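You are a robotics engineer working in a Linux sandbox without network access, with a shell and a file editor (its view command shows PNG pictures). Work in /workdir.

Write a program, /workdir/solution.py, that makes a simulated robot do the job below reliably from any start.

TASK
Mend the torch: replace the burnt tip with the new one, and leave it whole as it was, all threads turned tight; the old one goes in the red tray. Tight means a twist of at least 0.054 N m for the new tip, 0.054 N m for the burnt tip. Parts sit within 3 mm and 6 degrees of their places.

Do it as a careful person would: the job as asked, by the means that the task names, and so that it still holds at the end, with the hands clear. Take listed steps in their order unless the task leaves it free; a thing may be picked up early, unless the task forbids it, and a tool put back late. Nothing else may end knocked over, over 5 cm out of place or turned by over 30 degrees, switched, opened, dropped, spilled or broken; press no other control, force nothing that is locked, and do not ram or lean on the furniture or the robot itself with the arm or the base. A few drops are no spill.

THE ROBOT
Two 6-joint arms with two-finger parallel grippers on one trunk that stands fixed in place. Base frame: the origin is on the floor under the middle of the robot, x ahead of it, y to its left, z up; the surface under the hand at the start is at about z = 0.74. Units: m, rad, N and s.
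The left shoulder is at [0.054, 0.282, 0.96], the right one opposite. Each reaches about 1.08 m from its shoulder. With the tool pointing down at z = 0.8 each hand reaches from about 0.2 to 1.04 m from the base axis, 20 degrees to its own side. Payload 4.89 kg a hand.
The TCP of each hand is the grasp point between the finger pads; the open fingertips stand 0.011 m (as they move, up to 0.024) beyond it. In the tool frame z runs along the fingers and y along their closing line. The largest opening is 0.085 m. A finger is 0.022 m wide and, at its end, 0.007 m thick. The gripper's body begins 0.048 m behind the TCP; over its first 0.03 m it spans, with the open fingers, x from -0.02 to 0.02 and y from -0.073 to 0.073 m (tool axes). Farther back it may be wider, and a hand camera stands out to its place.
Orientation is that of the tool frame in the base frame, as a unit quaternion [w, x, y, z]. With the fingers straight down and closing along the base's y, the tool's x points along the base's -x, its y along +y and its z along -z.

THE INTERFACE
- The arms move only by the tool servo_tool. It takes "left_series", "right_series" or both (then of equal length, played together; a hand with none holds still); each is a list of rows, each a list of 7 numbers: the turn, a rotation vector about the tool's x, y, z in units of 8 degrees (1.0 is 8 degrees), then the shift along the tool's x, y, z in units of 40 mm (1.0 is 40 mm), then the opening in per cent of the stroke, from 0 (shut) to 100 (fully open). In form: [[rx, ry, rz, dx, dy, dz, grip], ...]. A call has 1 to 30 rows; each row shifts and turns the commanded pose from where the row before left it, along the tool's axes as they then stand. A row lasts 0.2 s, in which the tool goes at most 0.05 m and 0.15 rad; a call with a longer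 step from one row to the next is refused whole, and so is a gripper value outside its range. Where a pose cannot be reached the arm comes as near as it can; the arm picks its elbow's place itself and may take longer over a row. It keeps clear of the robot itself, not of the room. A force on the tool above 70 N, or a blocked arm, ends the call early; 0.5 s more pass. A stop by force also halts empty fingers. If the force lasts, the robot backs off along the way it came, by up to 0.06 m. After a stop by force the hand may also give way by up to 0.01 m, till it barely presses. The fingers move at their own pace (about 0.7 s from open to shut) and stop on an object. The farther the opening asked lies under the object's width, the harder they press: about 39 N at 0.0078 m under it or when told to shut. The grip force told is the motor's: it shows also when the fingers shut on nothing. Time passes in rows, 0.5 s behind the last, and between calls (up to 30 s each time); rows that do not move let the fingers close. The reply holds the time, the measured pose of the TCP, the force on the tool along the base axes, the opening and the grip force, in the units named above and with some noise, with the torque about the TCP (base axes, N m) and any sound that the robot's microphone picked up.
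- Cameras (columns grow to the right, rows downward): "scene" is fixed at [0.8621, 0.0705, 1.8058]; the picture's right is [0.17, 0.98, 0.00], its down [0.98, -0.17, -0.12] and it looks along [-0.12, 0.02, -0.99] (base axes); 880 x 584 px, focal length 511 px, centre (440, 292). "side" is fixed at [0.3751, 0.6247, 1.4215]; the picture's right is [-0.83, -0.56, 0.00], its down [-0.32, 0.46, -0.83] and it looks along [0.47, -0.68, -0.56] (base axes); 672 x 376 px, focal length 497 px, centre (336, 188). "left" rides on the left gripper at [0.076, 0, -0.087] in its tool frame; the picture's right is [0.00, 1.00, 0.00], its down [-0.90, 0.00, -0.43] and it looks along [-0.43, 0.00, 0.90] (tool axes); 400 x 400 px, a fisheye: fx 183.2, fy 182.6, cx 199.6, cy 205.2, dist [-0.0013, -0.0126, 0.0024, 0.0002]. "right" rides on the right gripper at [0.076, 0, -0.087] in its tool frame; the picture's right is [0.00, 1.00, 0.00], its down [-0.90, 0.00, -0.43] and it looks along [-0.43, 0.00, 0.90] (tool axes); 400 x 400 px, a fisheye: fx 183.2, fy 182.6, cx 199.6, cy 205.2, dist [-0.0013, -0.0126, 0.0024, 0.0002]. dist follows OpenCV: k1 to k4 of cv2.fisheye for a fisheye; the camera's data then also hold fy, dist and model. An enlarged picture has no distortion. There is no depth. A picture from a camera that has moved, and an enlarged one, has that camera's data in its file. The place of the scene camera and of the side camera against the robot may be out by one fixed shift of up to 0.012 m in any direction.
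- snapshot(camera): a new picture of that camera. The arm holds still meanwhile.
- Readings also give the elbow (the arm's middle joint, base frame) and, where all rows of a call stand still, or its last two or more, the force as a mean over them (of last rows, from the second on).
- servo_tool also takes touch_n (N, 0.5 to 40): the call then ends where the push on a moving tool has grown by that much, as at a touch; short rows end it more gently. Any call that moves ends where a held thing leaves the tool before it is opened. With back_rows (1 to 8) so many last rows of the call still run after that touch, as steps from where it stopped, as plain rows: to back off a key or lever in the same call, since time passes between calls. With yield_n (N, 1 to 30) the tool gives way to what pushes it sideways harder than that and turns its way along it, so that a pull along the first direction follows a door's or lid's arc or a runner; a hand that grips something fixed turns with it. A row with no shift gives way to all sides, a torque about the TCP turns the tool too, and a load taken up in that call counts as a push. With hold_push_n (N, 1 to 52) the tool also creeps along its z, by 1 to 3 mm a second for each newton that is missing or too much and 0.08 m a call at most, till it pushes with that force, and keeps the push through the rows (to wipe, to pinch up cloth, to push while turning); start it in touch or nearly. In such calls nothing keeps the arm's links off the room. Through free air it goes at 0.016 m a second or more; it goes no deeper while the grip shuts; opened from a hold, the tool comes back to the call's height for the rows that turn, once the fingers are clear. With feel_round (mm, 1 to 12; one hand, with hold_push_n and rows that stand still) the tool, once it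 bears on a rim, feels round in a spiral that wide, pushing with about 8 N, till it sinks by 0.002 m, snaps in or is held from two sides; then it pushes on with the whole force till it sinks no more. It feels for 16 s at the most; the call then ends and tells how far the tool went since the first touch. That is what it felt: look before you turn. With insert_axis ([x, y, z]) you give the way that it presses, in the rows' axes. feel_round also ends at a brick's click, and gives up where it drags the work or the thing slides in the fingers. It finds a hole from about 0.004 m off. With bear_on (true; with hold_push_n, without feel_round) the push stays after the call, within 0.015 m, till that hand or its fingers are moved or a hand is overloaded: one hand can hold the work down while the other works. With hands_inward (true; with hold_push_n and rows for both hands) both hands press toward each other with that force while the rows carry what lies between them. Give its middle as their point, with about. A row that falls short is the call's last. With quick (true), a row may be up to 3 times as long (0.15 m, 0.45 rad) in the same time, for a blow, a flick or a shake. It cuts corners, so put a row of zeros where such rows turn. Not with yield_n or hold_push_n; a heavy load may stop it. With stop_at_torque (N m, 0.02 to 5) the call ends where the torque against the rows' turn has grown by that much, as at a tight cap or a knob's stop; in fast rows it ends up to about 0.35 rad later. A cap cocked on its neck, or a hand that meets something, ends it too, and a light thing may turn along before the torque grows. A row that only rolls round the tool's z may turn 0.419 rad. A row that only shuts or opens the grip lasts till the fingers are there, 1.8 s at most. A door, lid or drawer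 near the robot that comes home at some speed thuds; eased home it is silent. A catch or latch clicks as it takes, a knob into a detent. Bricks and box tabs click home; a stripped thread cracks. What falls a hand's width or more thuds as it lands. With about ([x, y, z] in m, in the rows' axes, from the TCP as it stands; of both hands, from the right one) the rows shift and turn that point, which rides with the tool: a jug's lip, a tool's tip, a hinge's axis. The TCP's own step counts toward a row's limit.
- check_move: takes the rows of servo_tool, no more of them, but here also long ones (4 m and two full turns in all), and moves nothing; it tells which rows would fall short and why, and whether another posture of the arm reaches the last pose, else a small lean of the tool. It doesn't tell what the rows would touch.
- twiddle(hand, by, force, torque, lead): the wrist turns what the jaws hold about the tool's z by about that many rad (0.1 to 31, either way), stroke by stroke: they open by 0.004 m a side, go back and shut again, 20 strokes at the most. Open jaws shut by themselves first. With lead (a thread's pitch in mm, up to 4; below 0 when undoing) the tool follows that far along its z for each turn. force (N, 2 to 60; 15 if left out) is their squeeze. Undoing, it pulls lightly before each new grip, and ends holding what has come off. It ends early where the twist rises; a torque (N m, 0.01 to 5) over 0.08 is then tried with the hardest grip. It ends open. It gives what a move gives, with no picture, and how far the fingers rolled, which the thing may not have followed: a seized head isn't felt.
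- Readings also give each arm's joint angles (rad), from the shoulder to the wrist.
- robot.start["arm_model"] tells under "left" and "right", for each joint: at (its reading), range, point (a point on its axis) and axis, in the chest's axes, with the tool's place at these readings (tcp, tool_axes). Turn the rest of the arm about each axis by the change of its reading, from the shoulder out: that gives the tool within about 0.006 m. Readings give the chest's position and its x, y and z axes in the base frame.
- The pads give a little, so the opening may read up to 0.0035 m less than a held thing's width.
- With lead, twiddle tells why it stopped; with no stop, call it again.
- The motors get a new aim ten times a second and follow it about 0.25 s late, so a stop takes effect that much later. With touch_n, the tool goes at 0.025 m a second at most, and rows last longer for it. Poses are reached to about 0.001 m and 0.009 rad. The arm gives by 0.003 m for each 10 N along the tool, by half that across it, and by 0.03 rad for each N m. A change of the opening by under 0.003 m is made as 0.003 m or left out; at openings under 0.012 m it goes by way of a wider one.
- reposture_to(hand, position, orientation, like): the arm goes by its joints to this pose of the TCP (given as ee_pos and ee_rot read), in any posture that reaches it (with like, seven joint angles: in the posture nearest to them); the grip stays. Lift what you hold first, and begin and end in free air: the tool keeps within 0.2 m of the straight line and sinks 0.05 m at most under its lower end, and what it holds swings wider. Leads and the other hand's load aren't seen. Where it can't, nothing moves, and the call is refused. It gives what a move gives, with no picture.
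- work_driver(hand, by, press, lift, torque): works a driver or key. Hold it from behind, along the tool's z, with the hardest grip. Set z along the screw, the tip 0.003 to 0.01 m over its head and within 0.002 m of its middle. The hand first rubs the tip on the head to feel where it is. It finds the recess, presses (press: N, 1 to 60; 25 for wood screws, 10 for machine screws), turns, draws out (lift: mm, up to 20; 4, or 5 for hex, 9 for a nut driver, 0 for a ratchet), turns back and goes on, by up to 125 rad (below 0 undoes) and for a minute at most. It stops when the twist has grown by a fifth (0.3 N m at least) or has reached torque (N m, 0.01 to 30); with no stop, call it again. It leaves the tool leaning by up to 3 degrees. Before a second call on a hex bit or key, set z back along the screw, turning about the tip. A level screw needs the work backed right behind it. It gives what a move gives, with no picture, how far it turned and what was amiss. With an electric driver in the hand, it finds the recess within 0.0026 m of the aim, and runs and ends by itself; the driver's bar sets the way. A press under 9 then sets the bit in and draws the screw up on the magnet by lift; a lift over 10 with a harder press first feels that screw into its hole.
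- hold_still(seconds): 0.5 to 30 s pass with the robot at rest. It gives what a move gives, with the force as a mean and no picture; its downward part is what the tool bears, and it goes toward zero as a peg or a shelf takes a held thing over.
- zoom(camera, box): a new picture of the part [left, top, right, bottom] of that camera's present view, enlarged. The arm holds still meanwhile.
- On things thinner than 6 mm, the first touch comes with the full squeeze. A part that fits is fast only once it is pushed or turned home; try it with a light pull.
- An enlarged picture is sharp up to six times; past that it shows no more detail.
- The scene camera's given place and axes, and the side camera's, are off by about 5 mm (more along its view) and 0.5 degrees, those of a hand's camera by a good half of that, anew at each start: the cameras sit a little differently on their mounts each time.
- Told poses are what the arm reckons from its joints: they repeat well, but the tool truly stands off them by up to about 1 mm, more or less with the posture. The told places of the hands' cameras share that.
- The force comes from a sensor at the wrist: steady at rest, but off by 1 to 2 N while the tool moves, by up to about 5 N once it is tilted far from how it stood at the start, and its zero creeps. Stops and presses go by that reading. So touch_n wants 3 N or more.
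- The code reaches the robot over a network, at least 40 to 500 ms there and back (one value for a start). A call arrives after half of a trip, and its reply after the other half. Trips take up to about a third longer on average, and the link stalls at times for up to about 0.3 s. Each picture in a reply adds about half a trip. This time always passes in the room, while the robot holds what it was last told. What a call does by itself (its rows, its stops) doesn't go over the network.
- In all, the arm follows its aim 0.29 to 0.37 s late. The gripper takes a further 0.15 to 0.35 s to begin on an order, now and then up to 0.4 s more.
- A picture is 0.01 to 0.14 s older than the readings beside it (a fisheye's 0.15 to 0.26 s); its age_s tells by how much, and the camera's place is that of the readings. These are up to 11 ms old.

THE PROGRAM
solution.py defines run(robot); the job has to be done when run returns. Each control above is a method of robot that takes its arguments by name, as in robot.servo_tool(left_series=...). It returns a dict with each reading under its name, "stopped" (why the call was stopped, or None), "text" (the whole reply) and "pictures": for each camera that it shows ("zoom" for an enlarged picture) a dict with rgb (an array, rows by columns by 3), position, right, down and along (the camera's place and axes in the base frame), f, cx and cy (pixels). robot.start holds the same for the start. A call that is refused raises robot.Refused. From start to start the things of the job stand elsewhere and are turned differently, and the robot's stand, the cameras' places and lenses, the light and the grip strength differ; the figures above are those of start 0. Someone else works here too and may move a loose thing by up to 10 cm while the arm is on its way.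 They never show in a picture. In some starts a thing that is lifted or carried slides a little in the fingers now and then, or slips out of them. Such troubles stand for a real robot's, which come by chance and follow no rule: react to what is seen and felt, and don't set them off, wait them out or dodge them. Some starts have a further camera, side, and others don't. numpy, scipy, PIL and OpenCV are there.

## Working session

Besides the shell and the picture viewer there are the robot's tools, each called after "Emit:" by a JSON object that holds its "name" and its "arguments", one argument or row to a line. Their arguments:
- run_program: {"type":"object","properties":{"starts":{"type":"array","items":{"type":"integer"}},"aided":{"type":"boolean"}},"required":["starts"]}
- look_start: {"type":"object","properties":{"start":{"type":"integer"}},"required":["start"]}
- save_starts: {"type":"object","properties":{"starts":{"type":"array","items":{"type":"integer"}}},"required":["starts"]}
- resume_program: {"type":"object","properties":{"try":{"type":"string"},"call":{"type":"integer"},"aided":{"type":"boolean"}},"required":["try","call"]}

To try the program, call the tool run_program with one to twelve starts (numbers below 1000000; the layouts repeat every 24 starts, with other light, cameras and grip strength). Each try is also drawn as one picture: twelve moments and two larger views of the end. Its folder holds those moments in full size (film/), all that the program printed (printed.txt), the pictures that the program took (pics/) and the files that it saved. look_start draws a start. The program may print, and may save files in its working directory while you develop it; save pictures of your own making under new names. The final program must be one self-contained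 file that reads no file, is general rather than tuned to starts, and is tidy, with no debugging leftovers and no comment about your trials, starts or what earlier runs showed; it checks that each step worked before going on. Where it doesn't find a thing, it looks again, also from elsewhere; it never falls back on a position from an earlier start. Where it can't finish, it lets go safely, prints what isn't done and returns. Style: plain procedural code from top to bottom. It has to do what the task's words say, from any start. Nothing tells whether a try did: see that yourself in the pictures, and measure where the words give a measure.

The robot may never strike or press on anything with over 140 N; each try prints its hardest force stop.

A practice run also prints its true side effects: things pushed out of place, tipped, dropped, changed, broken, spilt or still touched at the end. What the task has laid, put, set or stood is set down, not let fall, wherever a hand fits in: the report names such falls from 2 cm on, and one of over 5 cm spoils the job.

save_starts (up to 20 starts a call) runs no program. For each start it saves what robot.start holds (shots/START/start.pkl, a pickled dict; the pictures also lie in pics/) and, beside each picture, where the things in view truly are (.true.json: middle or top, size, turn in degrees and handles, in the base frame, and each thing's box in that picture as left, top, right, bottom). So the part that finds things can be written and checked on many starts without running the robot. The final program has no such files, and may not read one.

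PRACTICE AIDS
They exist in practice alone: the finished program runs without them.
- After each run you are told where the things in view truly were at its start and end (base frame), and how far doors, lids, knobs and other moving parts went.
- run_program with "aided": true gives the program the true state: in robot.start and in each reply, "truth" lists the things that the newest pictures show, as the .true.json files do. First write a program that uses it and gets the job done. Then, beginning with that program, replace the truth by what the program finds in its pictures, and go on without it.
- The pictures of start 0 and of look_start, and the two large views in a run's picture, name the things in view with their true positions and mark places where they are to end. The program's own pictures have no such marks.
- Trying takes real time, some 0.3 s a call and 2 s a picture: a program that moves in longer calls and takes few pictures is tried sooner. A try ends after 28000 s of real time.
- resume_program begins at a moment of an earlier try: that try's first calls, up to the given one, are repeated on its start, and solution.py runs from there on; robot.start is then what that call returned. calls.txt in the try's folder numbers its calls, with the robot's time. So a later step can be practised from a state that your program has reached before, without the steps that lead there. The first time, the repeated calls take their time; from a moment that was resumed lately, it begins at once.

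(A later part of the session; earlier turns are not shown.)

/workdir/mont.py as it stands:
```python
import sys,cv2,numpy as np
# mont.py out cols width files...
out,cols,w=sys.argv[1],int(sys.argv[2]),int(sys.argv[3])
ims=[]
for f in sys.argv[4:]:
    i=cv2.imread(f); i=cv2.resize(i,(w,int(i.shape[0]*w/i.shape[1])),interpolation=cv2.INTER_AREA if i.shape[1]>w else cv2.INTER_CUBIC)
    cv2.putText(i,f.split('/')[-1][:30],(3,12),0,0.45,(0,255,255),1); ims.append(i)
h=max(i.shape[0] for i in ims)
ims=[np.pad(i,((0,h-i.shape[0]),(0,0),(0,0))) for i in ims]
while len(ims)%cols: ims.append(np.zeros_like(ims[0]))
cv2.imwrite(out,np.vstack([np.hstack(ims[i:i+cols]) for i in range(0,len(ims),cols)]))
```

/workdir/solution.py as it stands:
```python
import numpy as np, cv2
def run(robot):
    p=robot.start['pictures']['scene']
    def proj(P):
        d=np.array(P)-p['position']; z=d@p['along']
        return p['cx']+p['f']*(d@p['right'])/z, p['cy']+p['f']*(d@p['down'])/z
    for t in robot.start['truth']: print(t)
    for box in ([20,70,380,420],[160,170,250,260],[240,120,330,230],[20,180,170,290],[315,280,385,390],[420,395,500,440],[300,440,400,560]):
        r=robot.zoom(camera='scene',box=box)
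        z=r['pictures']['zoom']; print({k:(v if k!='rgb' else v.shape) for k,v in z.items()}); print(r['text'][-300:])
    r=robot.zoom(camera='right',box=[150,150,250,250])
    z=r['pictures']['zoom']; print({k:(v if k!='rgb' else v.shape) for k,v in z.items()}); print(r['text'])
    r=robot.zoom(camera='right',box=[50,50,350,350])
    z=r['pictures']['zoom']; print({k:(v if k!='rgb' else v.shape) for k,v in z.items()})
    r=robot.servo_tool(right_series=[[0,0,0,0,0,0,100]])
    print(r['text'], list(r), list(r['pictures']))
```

View /tmp/a.png

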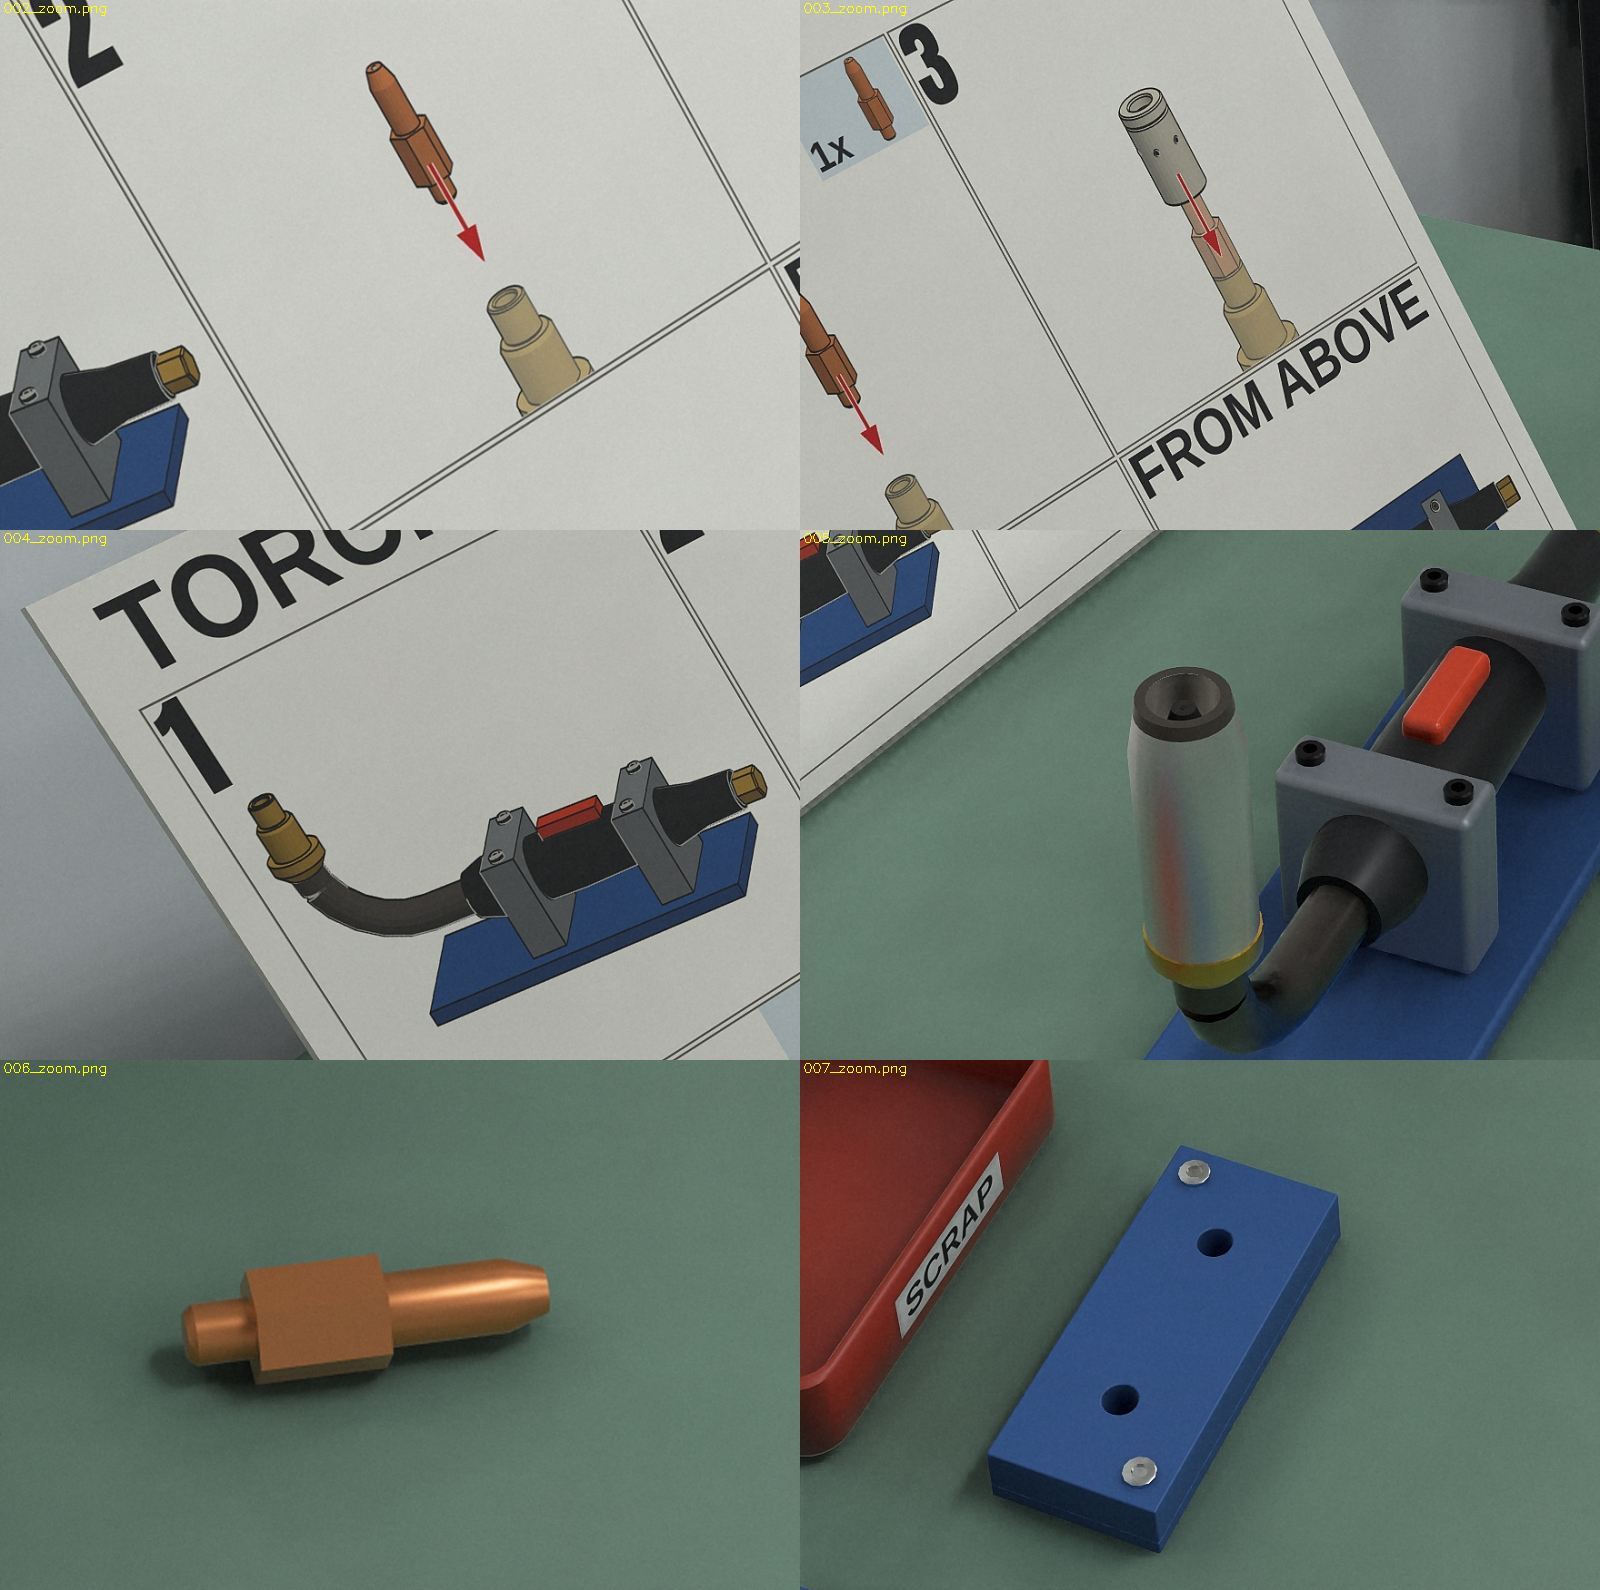

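```bash
mkdir -p /workdir/dev && cd /workdir/dev && cat > explib.py <<'EOF'
import numpy as np, cv2, pickle
from scipy.spatial.transform import Rotation as Rot
np.set_printoptions(precision=4,suppress=True,linewidth=200)
class S: pass
def init(robot):
    S.robot=robot; S.r=robot.start; S.grip={h:min(100,robot.start[h+'_finger_gap']/0.085*100) for h in('left','right')}; S.n=0
def pose(h):
    q=S.r[h+'_ee_rot']; return np.array(S.r[h+'_ee_pos']),Rot.from_quat([q[1],q[2],q[3],q[0]]).as_matrix()
def down(yaw=0,tilt=0):
    return Rot.from_euler('z',yaw,degrees=True).as_matrix()@np.diag([-1.,1,-1])@Rot.from_euler('y',tilt,degrees=True).as_matrix()
def show(h,tag=''):
    r=S.r; p,R=pose(h)
    print(f"[{S.n}] {tag:14s} t={r['time']} p={p} z={R[:,2]} yaw={np.degrees(np.arctan2(-R[0,1],R[1,1])):.1f} F={r.get(h+'_mean force',r[h+'_contact_force'])} T={r[h+'_ft_torque']} gap={r[h+'_finger_gap']} gf={r[h+'_grip_force']} stop={r['stopped']}")
    for l in r['text'].split('\n'):
        if not l.startswith(('time','left_','right_','chest','left joints','right joints')): print('      >>',l)
def call(name,**k):
    S.n+=1
    r=getattr(S.robot,name)(**k)
    if 'time' in r and 'left_ee_pos' in r: S.r=r
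    return r
def rows_to(p0,R0,p1,R1,g,step=0.04,turn=0.14):
    rv=Rot.from_matrix(R0.T@R1).as_rotvec()
    n=int(max(1,np.ceil(np.linalg.norm(p1-p0)/step),np.ceil(np.linalg.norm(rv)/turn)))
    rows=[];R=R0
    for i in range(n):
        rows.append([*(rv/n/np.radians(8)),*(R.T@(p1-p0)/n/0.04),g]); R=R@Rot.from_rotvec(rv/n).as_matrix()
    return [[float(x) for x in r] for r in rows]
def move(h,p,R=None,step=0.04,tag='move',still=0,**k):
    p0,R0=pose(h); R=R0 if R is None else R
    rows=rows_to(p0,R0,np.array(p,float),R,S.grip[h],step)+[[0,0,0,0,0,0,S.grip[h]]]*still
    for i in range(0,len(rows),30): call('servo_tool',**{h+'_series':rows[i:i+30]},**k)
    show(h,tag); return S.r
def shift(h,d,step=0.04,tag='shift',still=0,**k):
    return move(h,pose(h)[0]+np.array(d),None,step,tag,still,**k)
def grip(h,w,tag='grip'):
    S.grip[h]=float(min(100,w/0.085*100)); call('servo_tool',**{h+'_series':[[0,0,0,0,0,0,S.grip[h]]]*3}); show(h,tag)
def hold(h,s=0.5,tag='hold'):
    call('hold_still',seconds=s); show(h,tag)
def project(c,P):
    d=np.asarray(P)-c['position']; x,y,z=d@c['right'],d@c['down'],d@c['along']
    if c.get('model')=='fisheye':
        r=np.hypot(x,y); th=np.arctan2(r,z); k=c['dist']; td=th*(1+k[0]*th**2+k[1]*th**4+k[2]*th**6+k[3]*th**8)
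        return np.array([c['cx']+c['f']*td*x/r,c['cy']+c['fy']*td*y/r])
    return np.array([c['cx']+c['f']*x/z,c['cy']+c['f']*y/z])
def snap(cam):
    r=call('snapshot',camera=cam); S.truth=r.get('truth'); return r['pictures'][cam]
def zoom_at(cam,P,half,c=None):
    if c is None: c=S.cams[cam] if cam in('scene','side') else snap(cam)
    u=project(c,P); dist=np.linalg.norm(np.array(P)-c['position']); w=half/dist*c['f']
    r=call('zoom',camera=cam,box=[float(u[0]-w),float(u[1]-w),float(u[0]+w),float(u[1]+w)])
    S.truth=r.get('truth'); print(f'[{S.n}] zoom',cam,r['text'][-60:].replace('\n',' '))
    return r['pictures']['zoom']
def truth(show_=True):
    t={}
    for cam in ('scene','side'):
        try: r=call('snapshot',camera=cam)
        except Exception as e: continue
        for x in r.get('truth',[]): t[x['name']]=x
    if show_:
        for n,x in t.items():
            if any(w in n for w in('tip','shroud','diffuser','tray')): print('   TRUTH',n,x.get('centre',x.get('top')),x['yaw'],x.get('tilt'),x.get('foot_top_z'))
    return t
EOF
cat > e1.py <<'EOF'
def run(robot):
    init(robot); S.cams=robot.start['pictures']
    h='left'; A=np.array([0.785,0.02,0]); Z=np.array([0,0,1.])
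    move(h,A+Z*0.96,down(0)); move(h,A+Z*0.96,down(0)); move(h,A+Z*0.96,down(0))
    grip(h,0.05)
    move(h,A+Z*0.94,down(0))
    zoom_at(h,A+Z*0.89,0.04)
    move(h,A+Z*0.89,down(0),step=0.02)
    hold(h)
    grip(h,0.0); hold(h)
    zoom_at(h,A+Z*0.89,0.04)
    for i in range(6): shift(h,Z*0.002,still=2)
    for i in range(4): shift(h,Z*0.005,still=2)
    truth()
    move(h,A+Z*0.975,down(0),step=0.02)
    truth()
    B=np.array([0.62,0.12,0])
    move(h,B+Z*0.975); move(h,B+Z*0.81)
    move(h,B+Z*0.78,step=0.003,touch_n=4); hold(h)
    grip(h,0.05); move(h,B+Z*0.95,down(0)); truth()
    move(h,A+Z*0.95,down(0)); move(h,A+Z*0.93,down(0))
    zoom_at(h,A+Z*0.88,0.035)
    zoom_at('scene',A+Z*0.87,0.04)
    move(h,A+Z*0.885,down(0),step=0.02)
    hold(h); grip(h,0.0); hold(h)
    zoom_at(h,A+Z*0.88,0.04)
    for i in range(4): shift(h,Z*0.002,still=2)
    for i in range(3): shift(h,Z*0.005,still=2)
    move(h,A+Z*0.95,down(0),step=0.02); truth()
    B=np.array([0.62,0.22,0])
    move(h,B+Z*0.95); move(h,B+Z*0.79)
    move(h,B+Z*0.765,step=0.003,touch_n=4); hold(h)
    grip(h,0.04); move(h,B+Z*0.95,down(0)); truth()
    move(h,A+Z*0.95,down(0)); move(h,A+Z*0.93,down(0))
    zoom_at(h,A+Z*0.88,0.035)
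    zoom_at('scene',A+Z*0.87,0.04)
    move(h,A+Z*0.892,down(0),step=0.02); hold(h); grip(h,0.0); hold(h)
    zoom_at(h,A+Z*0.88,0.04)
EOF
cat explib.py e1.py > ../solution.py
```

```text
(no output)
```

Emit:
{"name": "run_program", "arguments": {
  "starts": [14],
  "aided": true
}}

```text
start 14: the program ran to its end; ended at 79 s after 76 calls; force stops 0; side effects: torch tip burnt is still touched; picture: runs/004_start14/film.png
truly, at the start (base frame, m): new tip middle [0.698, 0.041, 0.746], turned -50.0 degrees; torch shroud middle [0.785, 0.02, 0.87], turned -90.0 degrees; burnt tip middle [0.785, 0.02, 0.879], turned -90.0 degrees; red tray top [0.845, 0.14, 0.744], turned -90.0 degrees; round bush middle [0.775, 0.26, 0.759], turned -90.0 degrees; square end piece middle [0.795, 0.345, 0.75], turned -90.0 degrees; round bush middle [0.835, 0.26, 0.759], turned -90.0 degrees; upright square tube middle [0.895, 0.345, 0.785], turned -90.0 degrees; hexagon boss middle [0.895, 0.26, 0.764], turned -90.0 degrees; red tray middle [0.845, 0.14, 0.755], turned -90.0 degrees; slotted foot plate middle [0.855, 0.515, 0.758], turned -90.0 degrees
truly, at the end (base frame, m): gas diffuser middle [0.62, 0.22, 0.757], turned -89.0 degrees; new tip middle [0.698, 0.041, 0.746], turned -50.0 degrees; torch shroud middle [0.62, 0.12, 0.774], turned -90.0 degrees; burnt tip middle [0.785, 0.02, 0.879], turned -90.0 degrees; red tray top [0.845, 0.14, 0.744], turned -90.0 degrees; red tray middle [0.845, 0.14, 0.755], turned -90.0 degrees; round bush middle [0.775, 0.26, 0.759], turned -90.0 degrees; round bush middle [0.835, 0.26, 0.759], turned -90.0 degrees; hexagon boss middle [0.895, 0.26, 0.764], turned -90.0 degrees; leaflet middle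 [1.109, 0.024, 0.873], turned -107.0 degrees; square end piece middle [0.795, 0.345, 0.75], turned -90.0 degrees; upright square tube middle [0.895, 0.345, 0.785], turned -90.0 degrees
[ 0.     0.002 -1.   ] yaw=-0.0 F=[-0.4, 0.2, 0.4] T=[-0.03, -0.04, 0.0] gap=0.0197 gf=36.7 stop=None
[60] move           t=65.0 p=[0.6205 0.22   0.7713] z=[-0.002  0.002 -1.   ] yaw=-0.0 F=[-0.5, 0.4, 0.5] T=[-0.07, -0.06, -0.01] gap=0.0197 gf=36.7 stop=stopped in row 9 (left hand): the force on the tool changed by as much as was asked; the commanded pose now lies on the row's line, as far along as the tool got
      >> stopped in row 9 (left hand): the force on the tool changed by as much as was asked; the commanded pose now lies on the row's line, as far along as the tool got
[61] hold           t=66.1 p=[0.6206 0.22   0.7713] z=[-0.002  0.002 -1.   ] yaw=-0.0 F=[-0.67, 0.3, 0.46] T=[-0.1, -0.06, 0.0] gap=0.0197 gf=37.3 stop=None
[62] grip           t=67.8 p=[0.6206 0.22   0.7713] z=[-0.002  0.002 -1.   ] yaw=-0.0 F=[-0.62, 0.3, 0.32] T=[0.03, -0.06, -0.01] gap=0.0397 gf=0.0 stop=None
[63] move           t=69.5 p=[0.6192 0.2197 0.9502] z=[ 0.004  0.002 -1.   ] yaw=0.0 F=[-0.4, 0.1, -0.1] T=[-0.01, -0.03, -0.01] gap=0.0397 gf=0.0 stop=None
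   TRUTH gas diffuser [0.62, 0.22, 0.757] -89.0 0 [0.74, 0.774]
   TRUTH new tip [0.698, 0.041, 0.746] -50.0 90 [0.74, 0.752]
   TRUTH torch shroud [0.62, 0.12, 0.774] -90.0 0 [0.74, 0.809]
   TRUTH burnt tip [0.785, 0.02, 0.879] -90.0 0 [0.857, 0.901]
   TRUTH red tray [0.845, 0.14, 0.755] -90.0 0 [0.74, 0.77]
[66] move           t=72.1 p=[0.7852 0.0205 0.9498] z=[-0.002 -0.002 -1.   ] yaw=0.0 F=[0.0, 0.5, -0.4] T=[-0.07, 0.0, -0.02] gap=0.0397 gf=0.1 stop=None
[67] move           t=73.0 p=[0.7852 0.0199 0.9302] z=[ 0.    -0.004 -1.   ] yaw=-0.0 F=[-0.7, 0.4, 0.6] T=[-0.06, -0.1, 0.0] gap=0.0397 gf=0.1 stop=None
[69] zoom left 4.65 times; it has an f, cx and cy of its own
[70] zoom scene 9.25 times; it has an f, cx and cy of its own
[71] move           t=74.6 p=[0.7854 0.0203 0.8914] z=[-0.002 -0.002 -1.   ] yaw=0.0 F=[-0.5, 0.1, 0.8] T=[-0.01, -0.07, -0.02] gap=0.0397 gf=0.0 stop=None
[72] hold           t=75.7 p=[0.7854 0.0202 0.8917] z=[-0.002 -0.002 -1.   ] yaw=0.0 F=[-0.36, -0.03, 0.71] T=[-0.01, -0.04, -0.02] gap=0.0397 gf=0.1 stop=None
[73] grip           t=77.6 p=[0.7851 0.0195 0.8919] z=[-0.002  0.004 -1.   ] yaw=-0.0 F=[-0.03, -1.59, 0.63] T=[-0.1, -0.07, -0.02] gap=0.0124 gf=36.7 stop=None
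[74] hold           t=78.7 p=[0.7851 0.0195 0.8919] z=[-0.002  0.004 -1.   ] yaw=-0.0 F=[0.05, -2.54, 0.71] T=[-0.1, -0.03, -0.03] gap=0.0124 gf=37.7 stop=None
[76] zoom left 2.93 times; it has an f, cx and cy of its own
```

```bash
cd /workdir; grep -v "red tray\|new tip\|>>" runs/004_start14/printed.txt | cut -c1-190 | head -60; python3 mont.py /tmp/a.png 4 400 runs/004_start14/pics/*zoom*.png
```

```text
[1] move           t=2.6 p=[0.7841 0.0195 0.9597] z=[ 0.     0.002 -1.   ] yaw=-0.0 F=[-0.2, -0.5, 0.1] T=[0.07, -0.01, -0.01] gap=0.0853 gf=0.1 stop=None
[2] move           t=3.5 p=[0.785  0.0201 0.96  ] z=[ 0.002  0.    -1.   ] yaw=-0.0 F=[-0.2, -0.3, 0.6] T=[0.05, -0.02, 0.0] gap=0.0853 gf=0.0 stop=None
[3] move           t=4.4 p=[0.7849 0.0201 0.9602] z=[ 0.002  0.    -1.   ] yaw=-0.0 F=[-0.5, 0.0, 0.6] T=[-0.01, -0.06, -0.01] gap=0.0853 gf=0.0 stop=None
[4] grip           t=6.4 p=[0.7849 0.0201 0.9602] z=[ 0.002  0.    -1.   ] yaw=-0.0 F=[-0.39, -0.08, 0.56] T=[0.02, -0.06, 0.0] gap=0.0505 gf=0.0 stop=None
[5] move           t=7.3 p=[0.7861 0.0201 0.9403] z=[-0.006 -0.002 -1.   ] yaw=0.0 F=[-0.7, -0.1, 0.5] T=[0.03, -0.08, 0.01] gap=0.0505 gf=0.0 stop=None
[7] zoom left 4.03 times; it has an f, cx and cy of its own
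[8] move           t=8.9 p=[0.7847 0.0199 0.8896] z=[ 0.  0. -1.] yaw=-0.0 F=[-0.2, 0.4, 0.5] T=[-0.04, -0.02, 0.01] gap=0.0505 gf=0.0 stop=None
[9] hold           t=10.0 p=[0.7848 0.02   0.8898] z=[ 0.002  0.    -1.   ] yaw=-0.0 F=[-0.13, 0.31, 0.52] T=[-0.05, -0.03, 0.0] gap=0.0505 gf=0.0 stop=None
[10] grip           t=11.9 p=[0.7848 0.0197 0.8899] z=[ 0.002 -0.002 -1.   ] yaw=-0.1 F=[-0.03, -0.51, 0.74] T=[0.0, -0.01, 0.02] gap=0.0267 gf=36.8 stop=None
[11] hold           t=13.0 p=[0.7848 0.0197 0.8899] z=[ 0.002 -0.002 -1.   ] yaw=-0.1 F=[0.01, -1.26, 0.94] T=[-0.08, -0.01, -0.02] gap=0.0267 gf=36.7 stop=None
[13] zoom left 2.59 times; it has an f, cx and cy of its own
[14] shift          t=14.6 p=[0.7848 0.0197 0.8899] z=[ 0.002 -0.002 -1.   ] yaw=-0.0 F=[0.07, -0.43, -3.5] T=[-0.03, -0.02, 0.01] gap=0.0267 gf=36.5 stop=None
[15] shift          t=15.9 p=[0.7848 0.0197 0.8899] z=[ 0.  0. -1.] yaw=-0.0 F=[-0.12, -0.16, -9.52] T=[0.02, 0.03, 0.0] gap=0.0267 gf=36.4 stop=None
[16] shift          t=17.2 p=[0.7847 0.0197 0.8922] z=[ 0.    -0.002 -1.   ] yaw=-0.0 F=[-0.83, -1.15, -10.73] T=[0.0, 0.02, 0.0] gap=0.0267 gf=36.8 stop=None
[17] shift          t=18.6 p=[0.7849 0.0196 0.8975] z=[ 0.  0. -1.] yaw=-0.0 F=[-1.78, 0.22, -4.61] T=[-0.02, 0.04, -0.01] gap=0.0267 gf=37.1 stop=None
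[18] shift          t=19.9 p=[0.7848 0.0197 0.898 ] z=[ 0.    -0.002 -1.   ] yaw=-0.0 F=[-0.22, -1.48, -4.17] T=[-0.05, -0.06, -0.02] gap=0.0267 gf=36.9 stop=None
[19] shift          t=21.2 p=[0.7849 0.0196 0.8999] z=[ 0.  0. -1.] yaw=-0.0 F=[-0.81, -0.3, -4.32] T=[-0.01, -0.04, -0.03] gap=0.0267 gf=37.1 stop=None
[20] shift          t=22.6 p=[0.7851 0.0197 0.9057] z=[ 0.002  0.    -1.   ] yaw=-0.0 F=[-0.3, 0.09, -0.9] T=[0.01, 0.04, -0.01] gap=0.0267 gf=36.6 stop=None
[21] shift          t=23.9 p=[0.7848 0.0208 0.9115] z=[ 0.  0. -1.] yaw=-0.0 F=[-0.2, 0.02, -1.31] T=[0.04, -0.01, -0.02] gap=0.0267 gf=37.1 stop=None
[22] shift          t=25.2 p=[0.7842 0.0199 0.9168] z=[ 0.002  0.    -1.   ] yaw=-0.0 F=[-0.2, 0.1, -1.3] T=[-0.02, -0.01, -0.03] gap=0.0267 gf=36.9 stop=None
[23] shift          t=26.6 p=[0.7843 0.0199 0.9214] z=[ 0.002  0.    -1.   ] yaw=-0.0 F=[-0.23, -0.16, -1.28] T=[0.02, -0.05, -0.02] gap=0.0267 gf=36.6 stop=None
   TRUTH gas diffuser [0.785, 0.02, 0.87] -89.0 0 [0.853, 0.887]
   TRUTH torch shroud [0.784, 0.02, 0.901] -90.0 0 [0.867, 0.936]
   TRUTH burnt tip [0.785, 0.02, 0.879] -90.0 0 [0.857, 0.901]
[26] move           t=28.2 p=[0.785  0.0201 0.9755] z=[ 0.  0. -1.] yaw=-0.0 F=[-0.3, 0.4, -1.2] T=[-0.05, -0.04, -0.02] gap=0.0267 gf=36.3 stop=None
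   TRUTH gas diffuser [0.785, 0.02, 0.87] -89.0 0 [0.853, 0.887]
   TRUTH torch shroud [0.785, 0.02, 0.955] -90.0 0 [0.921, 0.99]
   TRUTH burnt tip [0.785, 0.02, 0.879] -90.0 0 [0.857, 0.901]
[29] move           t=30.2 p=[0.62   0.1207 0.9744] z=[ 0.002 -0.002 -1.   ] yaw=-0.0 F=[-0.3, -0.2, -0.8] T=[0.05, -0.02, -0.01] gap=0.0267 gf=36.9 stop=None
[30] move           t=31.9 p=[0.6199 0.12   0.8101] z=[ 0.002  0.    -1.   ] yaw=-0.0 F=[-0.7, 0.5, -0.7] T=[-0.07, -0.11, 0.0] gap=0.0267 gf=36.6 stop=None
[31] move           t=34.1 p=[0.6198 0.1201 0.7947] z=[ 0.002  0.    -1.   ] yaw=-0.0 F=[-0.4, 0.0, 1.1] T=[0.01, -0.03, -0.01] gap=0.0267 gf=37.1 stop=stopped in row 8 (left hand): the forc
[32] hold           t=35.2 p=[0.6198 0.1201 0.7947] z=[ 0.002  0.    -1.   ] yaw=-0.0 F=[-0.28, 0.03, 0.55] T=[0.04, 0.01, -0.01] gap=0.0267 gf=36.8 stop=None
[33] grip           t=37.1 p=[0.6199 0.1201 0.7947] z=[ 0.002  0.    -1.   ] yaw=-0.0 F=[-0.28, 0.01, 0.41] T=[-0.04, 0.02, -0.01] gap=0.05 gf=0.0 stop=None
[34] move           t=38.7 p=[0.6199 0.1202 0.9497] z=[ 0.002  0.    -1.   ] yaw=-0.0 F=[-0.4, -0.1, -0.3] T=[0.02, -0.05, -0.03] gap=0.05 gf=0.1 stop=None
   TRUTH gas diffuser [0.785, 0.02, 0.87] -89.0 0 [0.853, 0.887]
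   TRUTH torch shroud [0.62, 0.12, 0.774] -90.0 0 [0.74, 0.809]
   TRUTH burnt tip [0.785, 0.02, 0.879] -90.0 0 [0.857, 0.901]
[37] move           t=40.9 p=[0.7851 0.0196 0.9495] z=[-0.002  0.002 -1.   ] yaw=-0.1 F=[-0.7, 0.6, 0.2] T=[-0.07, -0.09, 0.0] gap=0.05 gf=0.1 stop=None
[38] move           t=41.8 p=[0.785  0.0198 0.9302] z=[-0.002  0.002 -1.   ] yaw=-0.0 F=[-0.2, -0.5, 0.2] T=[0.08, -0.02, -0.01] gap=0.05 gf=0.0 stop=None
[40] zoom left 4.66 times; it has an f, cx and cy of its own
[41] zoom scene 9.25 times; it has an f, cx and cy of its own
[42] move           t=43.6 p=[0.7851 0.02   0.8845] z=[-0.004 -0.006 -1.   ] yaw=0.0 F=[-0.5, 0.3, 0.8] T=[-0.03, -0.06, 0.0] gap=0.05 gf=0.1 stop=None
[43] hold           t=44.6 p=[0.7851 0.0199 0.8847] z=[-0.002 -0.006 -1.   ] yaw=0.0 F=[-0.46, 0.22, 0.72] T=[-0.04, -0.06, 0.0] gap=0.05 gf=0.2 stop=None
[44] grip           t=46.6 p=[0.7851 0.02   0.8847] z=[-0.002 -0.006 -1.   ] yaw=0.0 F=[-0.49, 0.19, 0.75] T=[-0.02, -0.11, 0.0] gap=0.0197 gf=36.9 stop=None
[45] hold           t=47.7 p=[0.7851 0.02   0.8846] z=[-0.002 -0.006 -1.   ] yaw=0.0 F=[-0.54, 0.16, 0.78] T=[-0.03, -0.06, 0.0] gap=0.0197 gf=37.0 stop=None
[47] zoom left 2.72 times; it has an f, cx and cy of its own
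[48] shift          t=49.2 p=[0.7849 0.0199 0.8868] z=[-0.002 -0.006 -1.   ] yaw=0.0 F=[-0.56, 0.1, 0.3] T=[0.02, -0.07, -0.02] gap=0.0197 gf=36.6 stop=None
[49] shift          t=50.6 p=[0.785  0.0198 0.8886] z=[-0.002 -0.006 -1.   ] yaw=0.0 F=[-0.42, -0.19, -0.1] T=[0.0, -0.03, -0.02] gap=0.0197 gf=36.3 stop=None
[50] shift          t=51.9 p=[0.7848 0.0199 0.8906] z=[-0.002 -0.006 -1.   ] yaw=0.0 F=[-0.51, 0.07, -0.15] T=[-0.02, -0.08, -0.01] gap=0.0197 gf=36.7 stop=None
[51] shift          t=53.2 p=[0.7849 0.0201 0.8924] z=[-0.002 -0.006 -1.   ] yaw=0.0 F=[-0.11, 0.28, -0.12] T=[0.0, 0.01, -0.02] gap=0.0197 gf=36.4 stop=None
[52] shift          t=54.6 p=[0.7848 0.0201 0.8974] z=[-0.002 -0.006 -1.   ] yaw=0.0 F=[-0.26, 0.12, 0.03] T=[-0.01, 0.01, -0.02] gap=0.0197 gf=37.3 stop=None
[53] shift          t=55.9 p=[0.7849 0.02   0.9025] z=[-0.002 -0.006 -1.   ] yaw=0.0 F=[-0.09, 0.13, -0.37] T=[-0.05, 0.01, -0.02] gap=0.0197 gf=36.3 stop=None
[54] shift          t=57.2 p=[0.785  0.0201 0.9075] z=[-0.002 -0.006 -1.   ] yaw=0.0 F=[-0.17, 0.03, -0.16] T=[0.0, 0.0, -0.02] gap=0.0197 gf=36.7 stop=None
[55] move           t=58.6 p=[0.7851 0.0199 0.95  ] z=[-0.002  0.002 -1.   ] yaw=-0.0 F=[-0.3, 0.1, 0.0] T=[0.0, -0.06, -0.01] gap=0.0197 gf=37.1 stop=None
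   TRUTH gas diffuser [0.785, 0.02, 0.936] -89.0 0 [0.919, 0.953]
   TRUTH torch shroud [0.62, 0.12, 0.774] -90.0 0 [0.74, 0.809]
   TRUTH burnt tip [0.785, 0.02, 0.879] -90.0 0 [0.857, 0.901]
[58] move           t=61.0 p=[0.6189 0.2201 0.9492] z=[ 0.     0.002 -1.   ] yaw=-0.0 F=[-0.2, -0.2, -0.3] T=[0.04, -0.04, -0.02] gap=0.0197 gf=36.3 stop=None
[59] move           t=62.5 p=[0.6207 0.2198 0.7901] z=[ 0.     0.002 -1.   ] yaw=-0.0 F=[-0.4, 0.2, 0.4] T=[-0.03, -0.04, 0.0] gap=0.0197 gf=36.7 stop=None
[60] move           t=65.0 p=[0.6205 0.22   0.7713] z=[-0.002  0.002 -1.   ] yaw=-0.0 F=[-0.5, 0.4, 0.5] T=[-0.07, -0.06, -0.01] gap=0.0197 gf=36.7 stop=stopped in row 9 (left hand): the for
```

View /tmp/a.png

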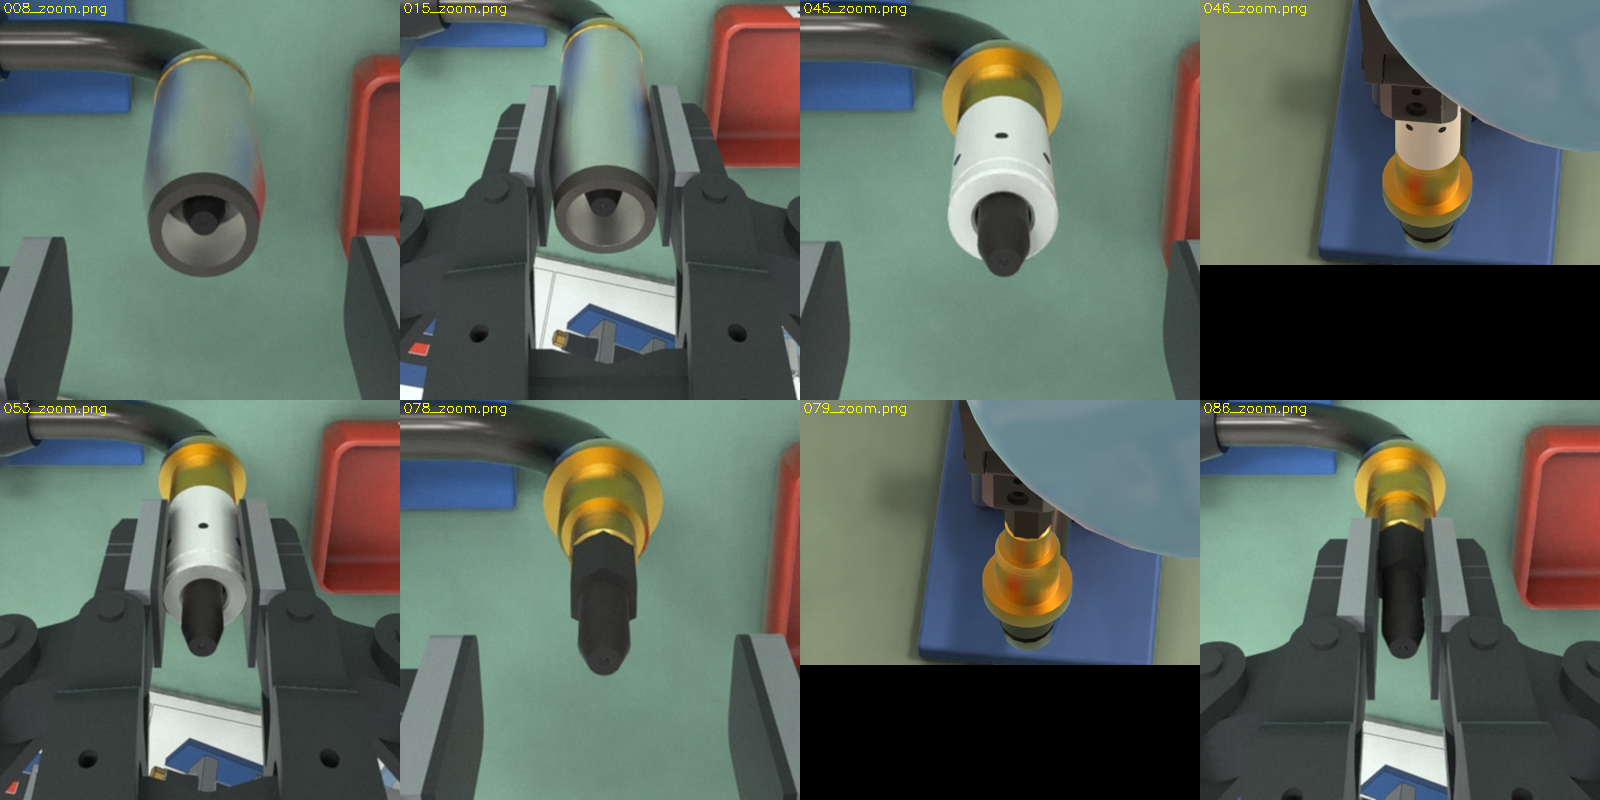

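```bash
cd /workdir/dev && cat > e2.py <<'EOF'
def run(robot):
    init(robot); S.cams=pickle.load(open('/workdir/shots/14/start.pkl','rb'))['pictures'] if 0 else None
    h='left'; A=np.array([0.785,0.02,0]); Z=np.array([0,0,1.])
    S.grip[h]=0
    call('twiddle',hand=h,by=-20,force=30,lead=-1.25); show(h,'twiddle')
    truth()
    zoom_at(h,A+Z*0.88,0.03)
    for i in range(3): shift(h,Z*0.002,still=2)
    truth()
    shift(h,Z*0.02); truth()
    zoom_at(h,A+Z*0.87,0.03)
    zoom_at(h,A+Z*0.862,0.015)
    move(h,A+Z*0.903); move(h,A+Z*0.903)
    move(h,A+Z*0.885,step=0.001,touch_n=3); hold(h); truth()
    grip(h,0.03); truth()
    zoom_at(h,A+Z*0.88,0.03)
    grip(h,0.0)
    call('twiddle',hand=h,by=25,force=15,lead=1.25,torque=0.1); show(h,'twiddle')
    truth()
    zoom_at(h,A+Z*0.88,0.03)
EOF
cat explib.py e2.py > ../solution.py
```

```text
(no output)
```

Emit:
{"name": "resume_program", "arguments": {
  "try": "004_start14",
  "call": 74,
  "aided": true
}}

```text
start 14: the program ran to its end; ended at 225 s after 34 calls; force stops 1, the hardest at 70 N; side effects: none; picture: runs/005_start14/film.png
truly, at the start (base frame, m): new tip middle [0.698, 0.041, 0.746], turned -50.0 degrees; torch shroud middle [0.785, 0.02, 0.87], turned -90.0 degrees; burnt tip middle [0.785, 0.02, 0.879], turned -90.0 degrees; red tray top [0.845, 0.14, 0.744], turned -90.0 degrees; round bush middle [0.775, 0.26, 0.759], turned -90.0 degrees; square end piece middle [0.795, 0.345, 0.75], turned -90.0 degrees; round bush middle [0.835, 0.26, 0.759], turned -90.0 degrees; upright square tube middle [0.895, 0.345, 0.785], turned -90.0 degrees; hexagon boss middle [0.895, 0.26, 0.764], turned -90.0 degrees; red tray middle [0.845, 0.14, 0.755], turned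 -90.0 degrees; slotted foot plate middle [0.855, 0.515, 0.758], turned -90.0 degrees
truly, at the end (base frame, m): gas diffuser middle [0.62, 0.22, 0.757], turned -89.0 degrees; new tip middle [0.698, 0.041, 0.746], turned -50.0 degrees; torch shroud middle [0.62, 0.12, 0.774], turned -90.0 degrees; burnt tip middle [0.785, 0.02, 0.879], turned -90.0 degrees; red tray top [0.845, 0.14, 0.744], turned -90.0 degrees; red tray middle [0.845, 0.14, 0.755], turned -90.0 degrees; round bush middle [0.775, 0.26, 0.759], turned -90.0 degrees; round bush middle [0.835, 0.26, 0.759], turned -90.0 degrees; hexagon boss middle [0.895, 0.26, 0.764], turned -90.0 degrees; leaflet middle [1.109, 0.024, 0.873], turned -107.0 degrees; square end piece middle [0.795, 0.345, 0.75], turned -90.0 degrees; upright square tube middle [0.895, 0.345, 0.785], turned -90.0 degrees
6, -0.2] T=[0.09, -0.21, 0.0] gap=0.0089 gf=36.7 stop=stopped in row 4 (left hand): the force on the tool changed by as much as was asked; the commanded pose now lies on the row's line, as far along as the tool got
      >> stops so far: 1, the hardest at 70 N
      >> stopped in row 4 (left hand): the force on the tool changed by as much as was asked; the commanded pose now lies on the row's line, as far along as the tool got
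[21] hold           t=158.4 p=[0.7852 0.0193 0.9089] z=[ 0.0065 -0.0097 -0.9999] yaw=129.8 F=[4.76, -3.19, -0.69] T=[-0.08, -0.24, -0.01] gap=0.0089 gf=37.0 stop=None
      >> stops so far: 1, the hardest at 70 N
   TRUTH gas diffuser [0.62, 0.22, 0.757] -89.0 0 [0.74, 0.774]
   TRUTH new tip [0.698, 0.041, 0.746] -50.0 90 [0.74, 0.752]
   TRUTH torch shroud [0.62, 0.12, 0.774] -90.0 0 [0.74, 0.809]
   TRUTH burnt tip [0.785, 0.02, 0.882] 41.0 0 [0.86, 0.904]
   TRUTH red tray [0.845, 0.14, 0.755] -90.0 0 [0.74, 0.77]
[24] grip           t=161.8 p=[0.7856 0.0192 0.9082] z=[-0.0035 -0.0028 -1.    ] yaw=129.9 F=[-0.32, -0.21, 0.31] T=[0.01, -0.07, -0.03] gap=0.0305 gf=0.0 stop=None
      >> stops so far: 1, the hardest at 70 N
   TRUTH gas diffuser [0.62, 0.22, 0.757] -89.0 0 [0.74, 0.774]
   TRUTH new tip [0.698, 0.041, 0.746] -50.0 90 [0.74, 0.752]
   TRUTH torch shroud [0.62, 0.12, 0.774] -90.0 0 [0.74, 0.809]
   TRUTH burnt tip [0.785, 0.02, 0.882] 41.0 0 [0.86, 0.904]
   TRUTH red tray [0.845, 0.14, 0.755] -90.0 0 [0.74, 0.77]
[28] zoom left 4.72 times; it has an f, cx and cy of its own
[29] grip           t=164.1 p=[0.7857 0.0191 0.9087] z=[-0.0017 -0.0036 -1.    ] yaw=129.9 F=[-0.05, -0.15, 1.74] T=[0.03, -0.07, 0.0] gap=0.0089 gf=37.0 stop=None
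      >> stops so far: 1, the hardest at 70 N
[30] twiddle        t=224.1 p=[0.785  0.0198 0.9064] z=[-0.0052 -0.0073 -1.    ] yaw=-18.3 F=[0.34, -0.32, 0.16] T=[0.08, 0.07, -0.03] gap=0.0143 gf=0.1 stop=the twist at the wrist rose to the torque asked for
      >> stops so far: 1, the hardest at 70 N
      >> fingers rolled: 14.678
      >> strokes: 7
      >> stopped: the twist at the wrist rose to the torque asked for
   TRUTH gas diffuser [0.62, 0.22, 0.757] -89.0 0 [0.74, 0.774]
   TRUTH new tip [0.698, 0.041, 0.746] -50.0 90 [0.74, 0.752]
   TRUTH torch shroud [0.62, 0.12, 0.774] -90.0 0 [0.74, 0.809]
   TRUTH burnt tip [0.785, 0.02, 0.879] -90.0 0 [0.857, 0.901]
   TRUTH red tray [0.845, 0.14, 0.755] -90.0 0 [0.74, 0.77]
[34] zoom left 4.64 times; it has an f, cx and cy of its own
```

```bash
cd /workdir; grep -v "red tray\|new tip\|shroud\|diffuser\|stops so far" runs/005_start14/printed.txt | cut -c1-260 | head -24; python3 mont.py /tmp/a.png 5 320 runs/005_start14/pics/*zoom*.png
```

```text
[1] twiddle        t=146.5 p=[0.7855 0.0197 0.894 ] z=[-0.0052 -0.0064 -1.    ] yaw=129.9 F=[-0.57, 0.29, 0.49] T=[-0.04, -0.08, -0.01] gap=0.0192 gf=0.0 stop=None
      >> fingers rolled: -14.835
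      >> strokes: 6
   TRUTH burnt tip [0.785, 0.02, 0.882] 40.0 0 [0.86, 0.904]
[5] zoom left 4.21 times; it has an f, cx and cy of its own
[6] shift          t=149.3 p=[0.7855 0.0196 0.8953] z=[-0.006  -0.0082 -0.9999] yaw=129.9 F=[-0.58, 0.03, 0.13] T=[0.0, -0.1, -0.03] gap=0.0124 gf=36.3 stop=None
[7] shift          t=150.6 p=[0.7855 0.0195 0.8953] z=[-0.006  -0.0082 -0.9999] yaw=129.9 F=[-0.82, -0.02, -4.93] T=[-0.01, -0.06, -0.03] gap=0.0124 gf=37.1 stop=None
[8] shift          t=151.9 p=[0.7855 0.0195 0.8953] z=[-0.006  -0.0082 -0.9999] yaw=129.9 F=[-1.41, 0.09, -10.62] T=[-0.02, -0.15, -0.04] gap=0.0124 gf=36.9 stop=None
   TRUTH burnt tip [0.785, 0.02, 0.882] 40.0 0 [0.86, 0.904]
[11] shift          t=153.4 p=[0.7858 0.0193 0.9111] z=[-0.0034 -0.0072 -1.    ] yaw=129.9 F=[-1.5, 0.8, -8.3] T=[0.12, -0.07, -0.03] gap=0.0089 gf=37.1 stop=stopped in row 1 (left hand): the force on the tool passed its limit at 70 N (the readings are from af
      >> stopped in row 1 (left hand): the force on the tool passed its limit at 70 N (the readings are from after the stop); the commanded pose is now the measured one
   TRUTH burnt tip [0.785, 0.02, 0.882] 41.0 0 [0.86, 0.904]
[15] zoom left 5.20 times; it has an f, cx and cy of its own
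[17] zoom left 8.15 times; it has an f, cx and cy of its own
[18] move           t=155.1 p=[0.7857 0.0193 0.9111] z=[ 0.0002 -0.0089 -1.    ] yaw=129.9 F=[1.2, -0.8, 11.8] T=[0.03, -0.08, -0.02] gap=0.0089 gf=36.9 stop=None
[19] move           t=156.1 p=[0.7852 0.0194 0.9089] z=[ 0.0093 -0.0132 -0.9999] yaw=129.9 F=[1.5, -2.1, 22.6] T=[0.02, -0.1, -0.02] gap=0.0089 gf=36.9 stop=None
[20] move           t=157.4 p=[0.7853 0.0194 0.9089] z=[ 0.0075 -0.0123 -0.9999] yaw=129.9 F=[3.2, -2.6, -0.2] T=[0.09, -0.21, 0.0] gap=0.0089 gf=36.7 stop=stopped in row 4 (left hand): the force on the tool changed by as much as was asked; the commanded pose 
      >> stopped in row 4 (left hand): the force on the tool changed by as much as was asked; the commanded pose now lies on the row's line, as far along as the tool got
[21] hold           t=158.4 p=[0.7852 0.0193 0.9089] z=[ 0.0065 -0.0097 -0.9999] yaw=129.8 F=[4.76, -3.19, -0.69] T=[-0.08, -0.24, -0.01] gap=0.0089 gf=37.0 stop=None
   TRUTH burnt tip [0.785, 0.02, 0.882] 41.0 0 [0.86, 0.904]
[24] grip           t=161.8 p=[0.7856 0.0192 0.9082] z=[-0.0035 -0.0028 -1.    ] yaw=129.9 F=[-0.32, -0.21, 0.31] T=[0.01, -0.07, -0.03] gap=0.0305 gf=0.0 stop=None
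   TRUTH burnt tip [0.785, 0.02, 0.882] 41.0 0 [0.86, 0.904]
[28] zoom left 4.72 times; it has an f, cx and cy of its own
[29] grip           t=164.1 p=[0.7857 0.0191 0.9087] z=[-0.0017 -0.0036 -1.    ] yaw=129.9 F=[-0.05, -0.15, 1.74] T=[0.03, -0.07, 0.0] gap=0.0089 gf=37.0 stop=None
```

View /tmp/a.png

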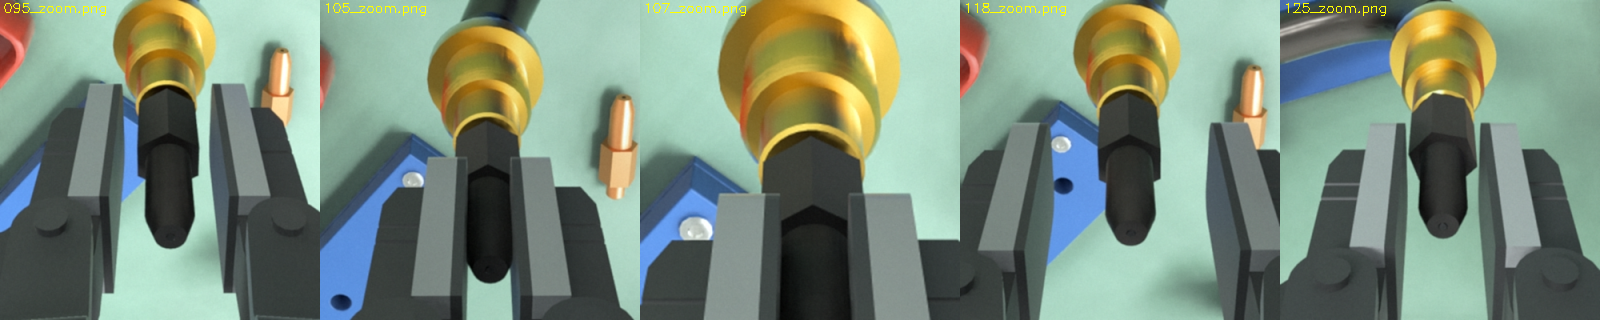

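```bash
cd /workdir/dev && head -3 ../runs/005_start14/calls.txt; sed -n 73,77p ../runs/005_start14/calls.txt; cat > e2.py <<'EOF'
def tr():
    t=truth(False); x=t.get('burnt tip'); print('   TRUTH',x and (x['centre'],x['yaw'],x['tilt']))
def run(robot):
    init(robot)
    h='left'; A=np.array([0.785,0.02,0]); Z=np.array([0,0,1.])
    S.grip[h]=0
    for i in range(4):
        call('twiddle',hand=h,by=-31,force=30,lead=-1.25); show(h,'twiddle'); tr()
        if S.r['stopped']: break
    zoom_at(h,A+Z*0.88,0.03)
    p=pose(h)[0]
    shift(h,Z*0.02,step=0.002,touch_n=6); tr()
    zoom_at(h,A+Z*0.87,0.03)
    zoom_at(h,A+Z*0.862,0.015)
    move(h,p+Z*0.012); move(h,p+Z*0.012)
    move(h,p-Z*0.01,step=0.001,touch_n=3); hold(h); tr()
    grip(h,0.03); tr()
    zoom_at(h,A+Z*0.88,0.03)
    grip(h,0.0)
    for i in range(4):
        call('twiddle',hand=h,by=31,force=15,lead=1.25,torque=0.1); show(h,'twiddle'); tr()
        if S.r['stopped']: break
    zoom_at(h,A+Z*0.88,0.03)
EOF
cat explib.py e2.py > ../solution.py
```

```text
1 2.6 s servo_tool
2 3.5 s servo_tool
3 4.4 s servo_tool
73 77.6 s servo_tool
74 78.7 s hold_still
75 146.5 s twiddle
76 146.6 s snapshot
77 146.7 s snapshot
```

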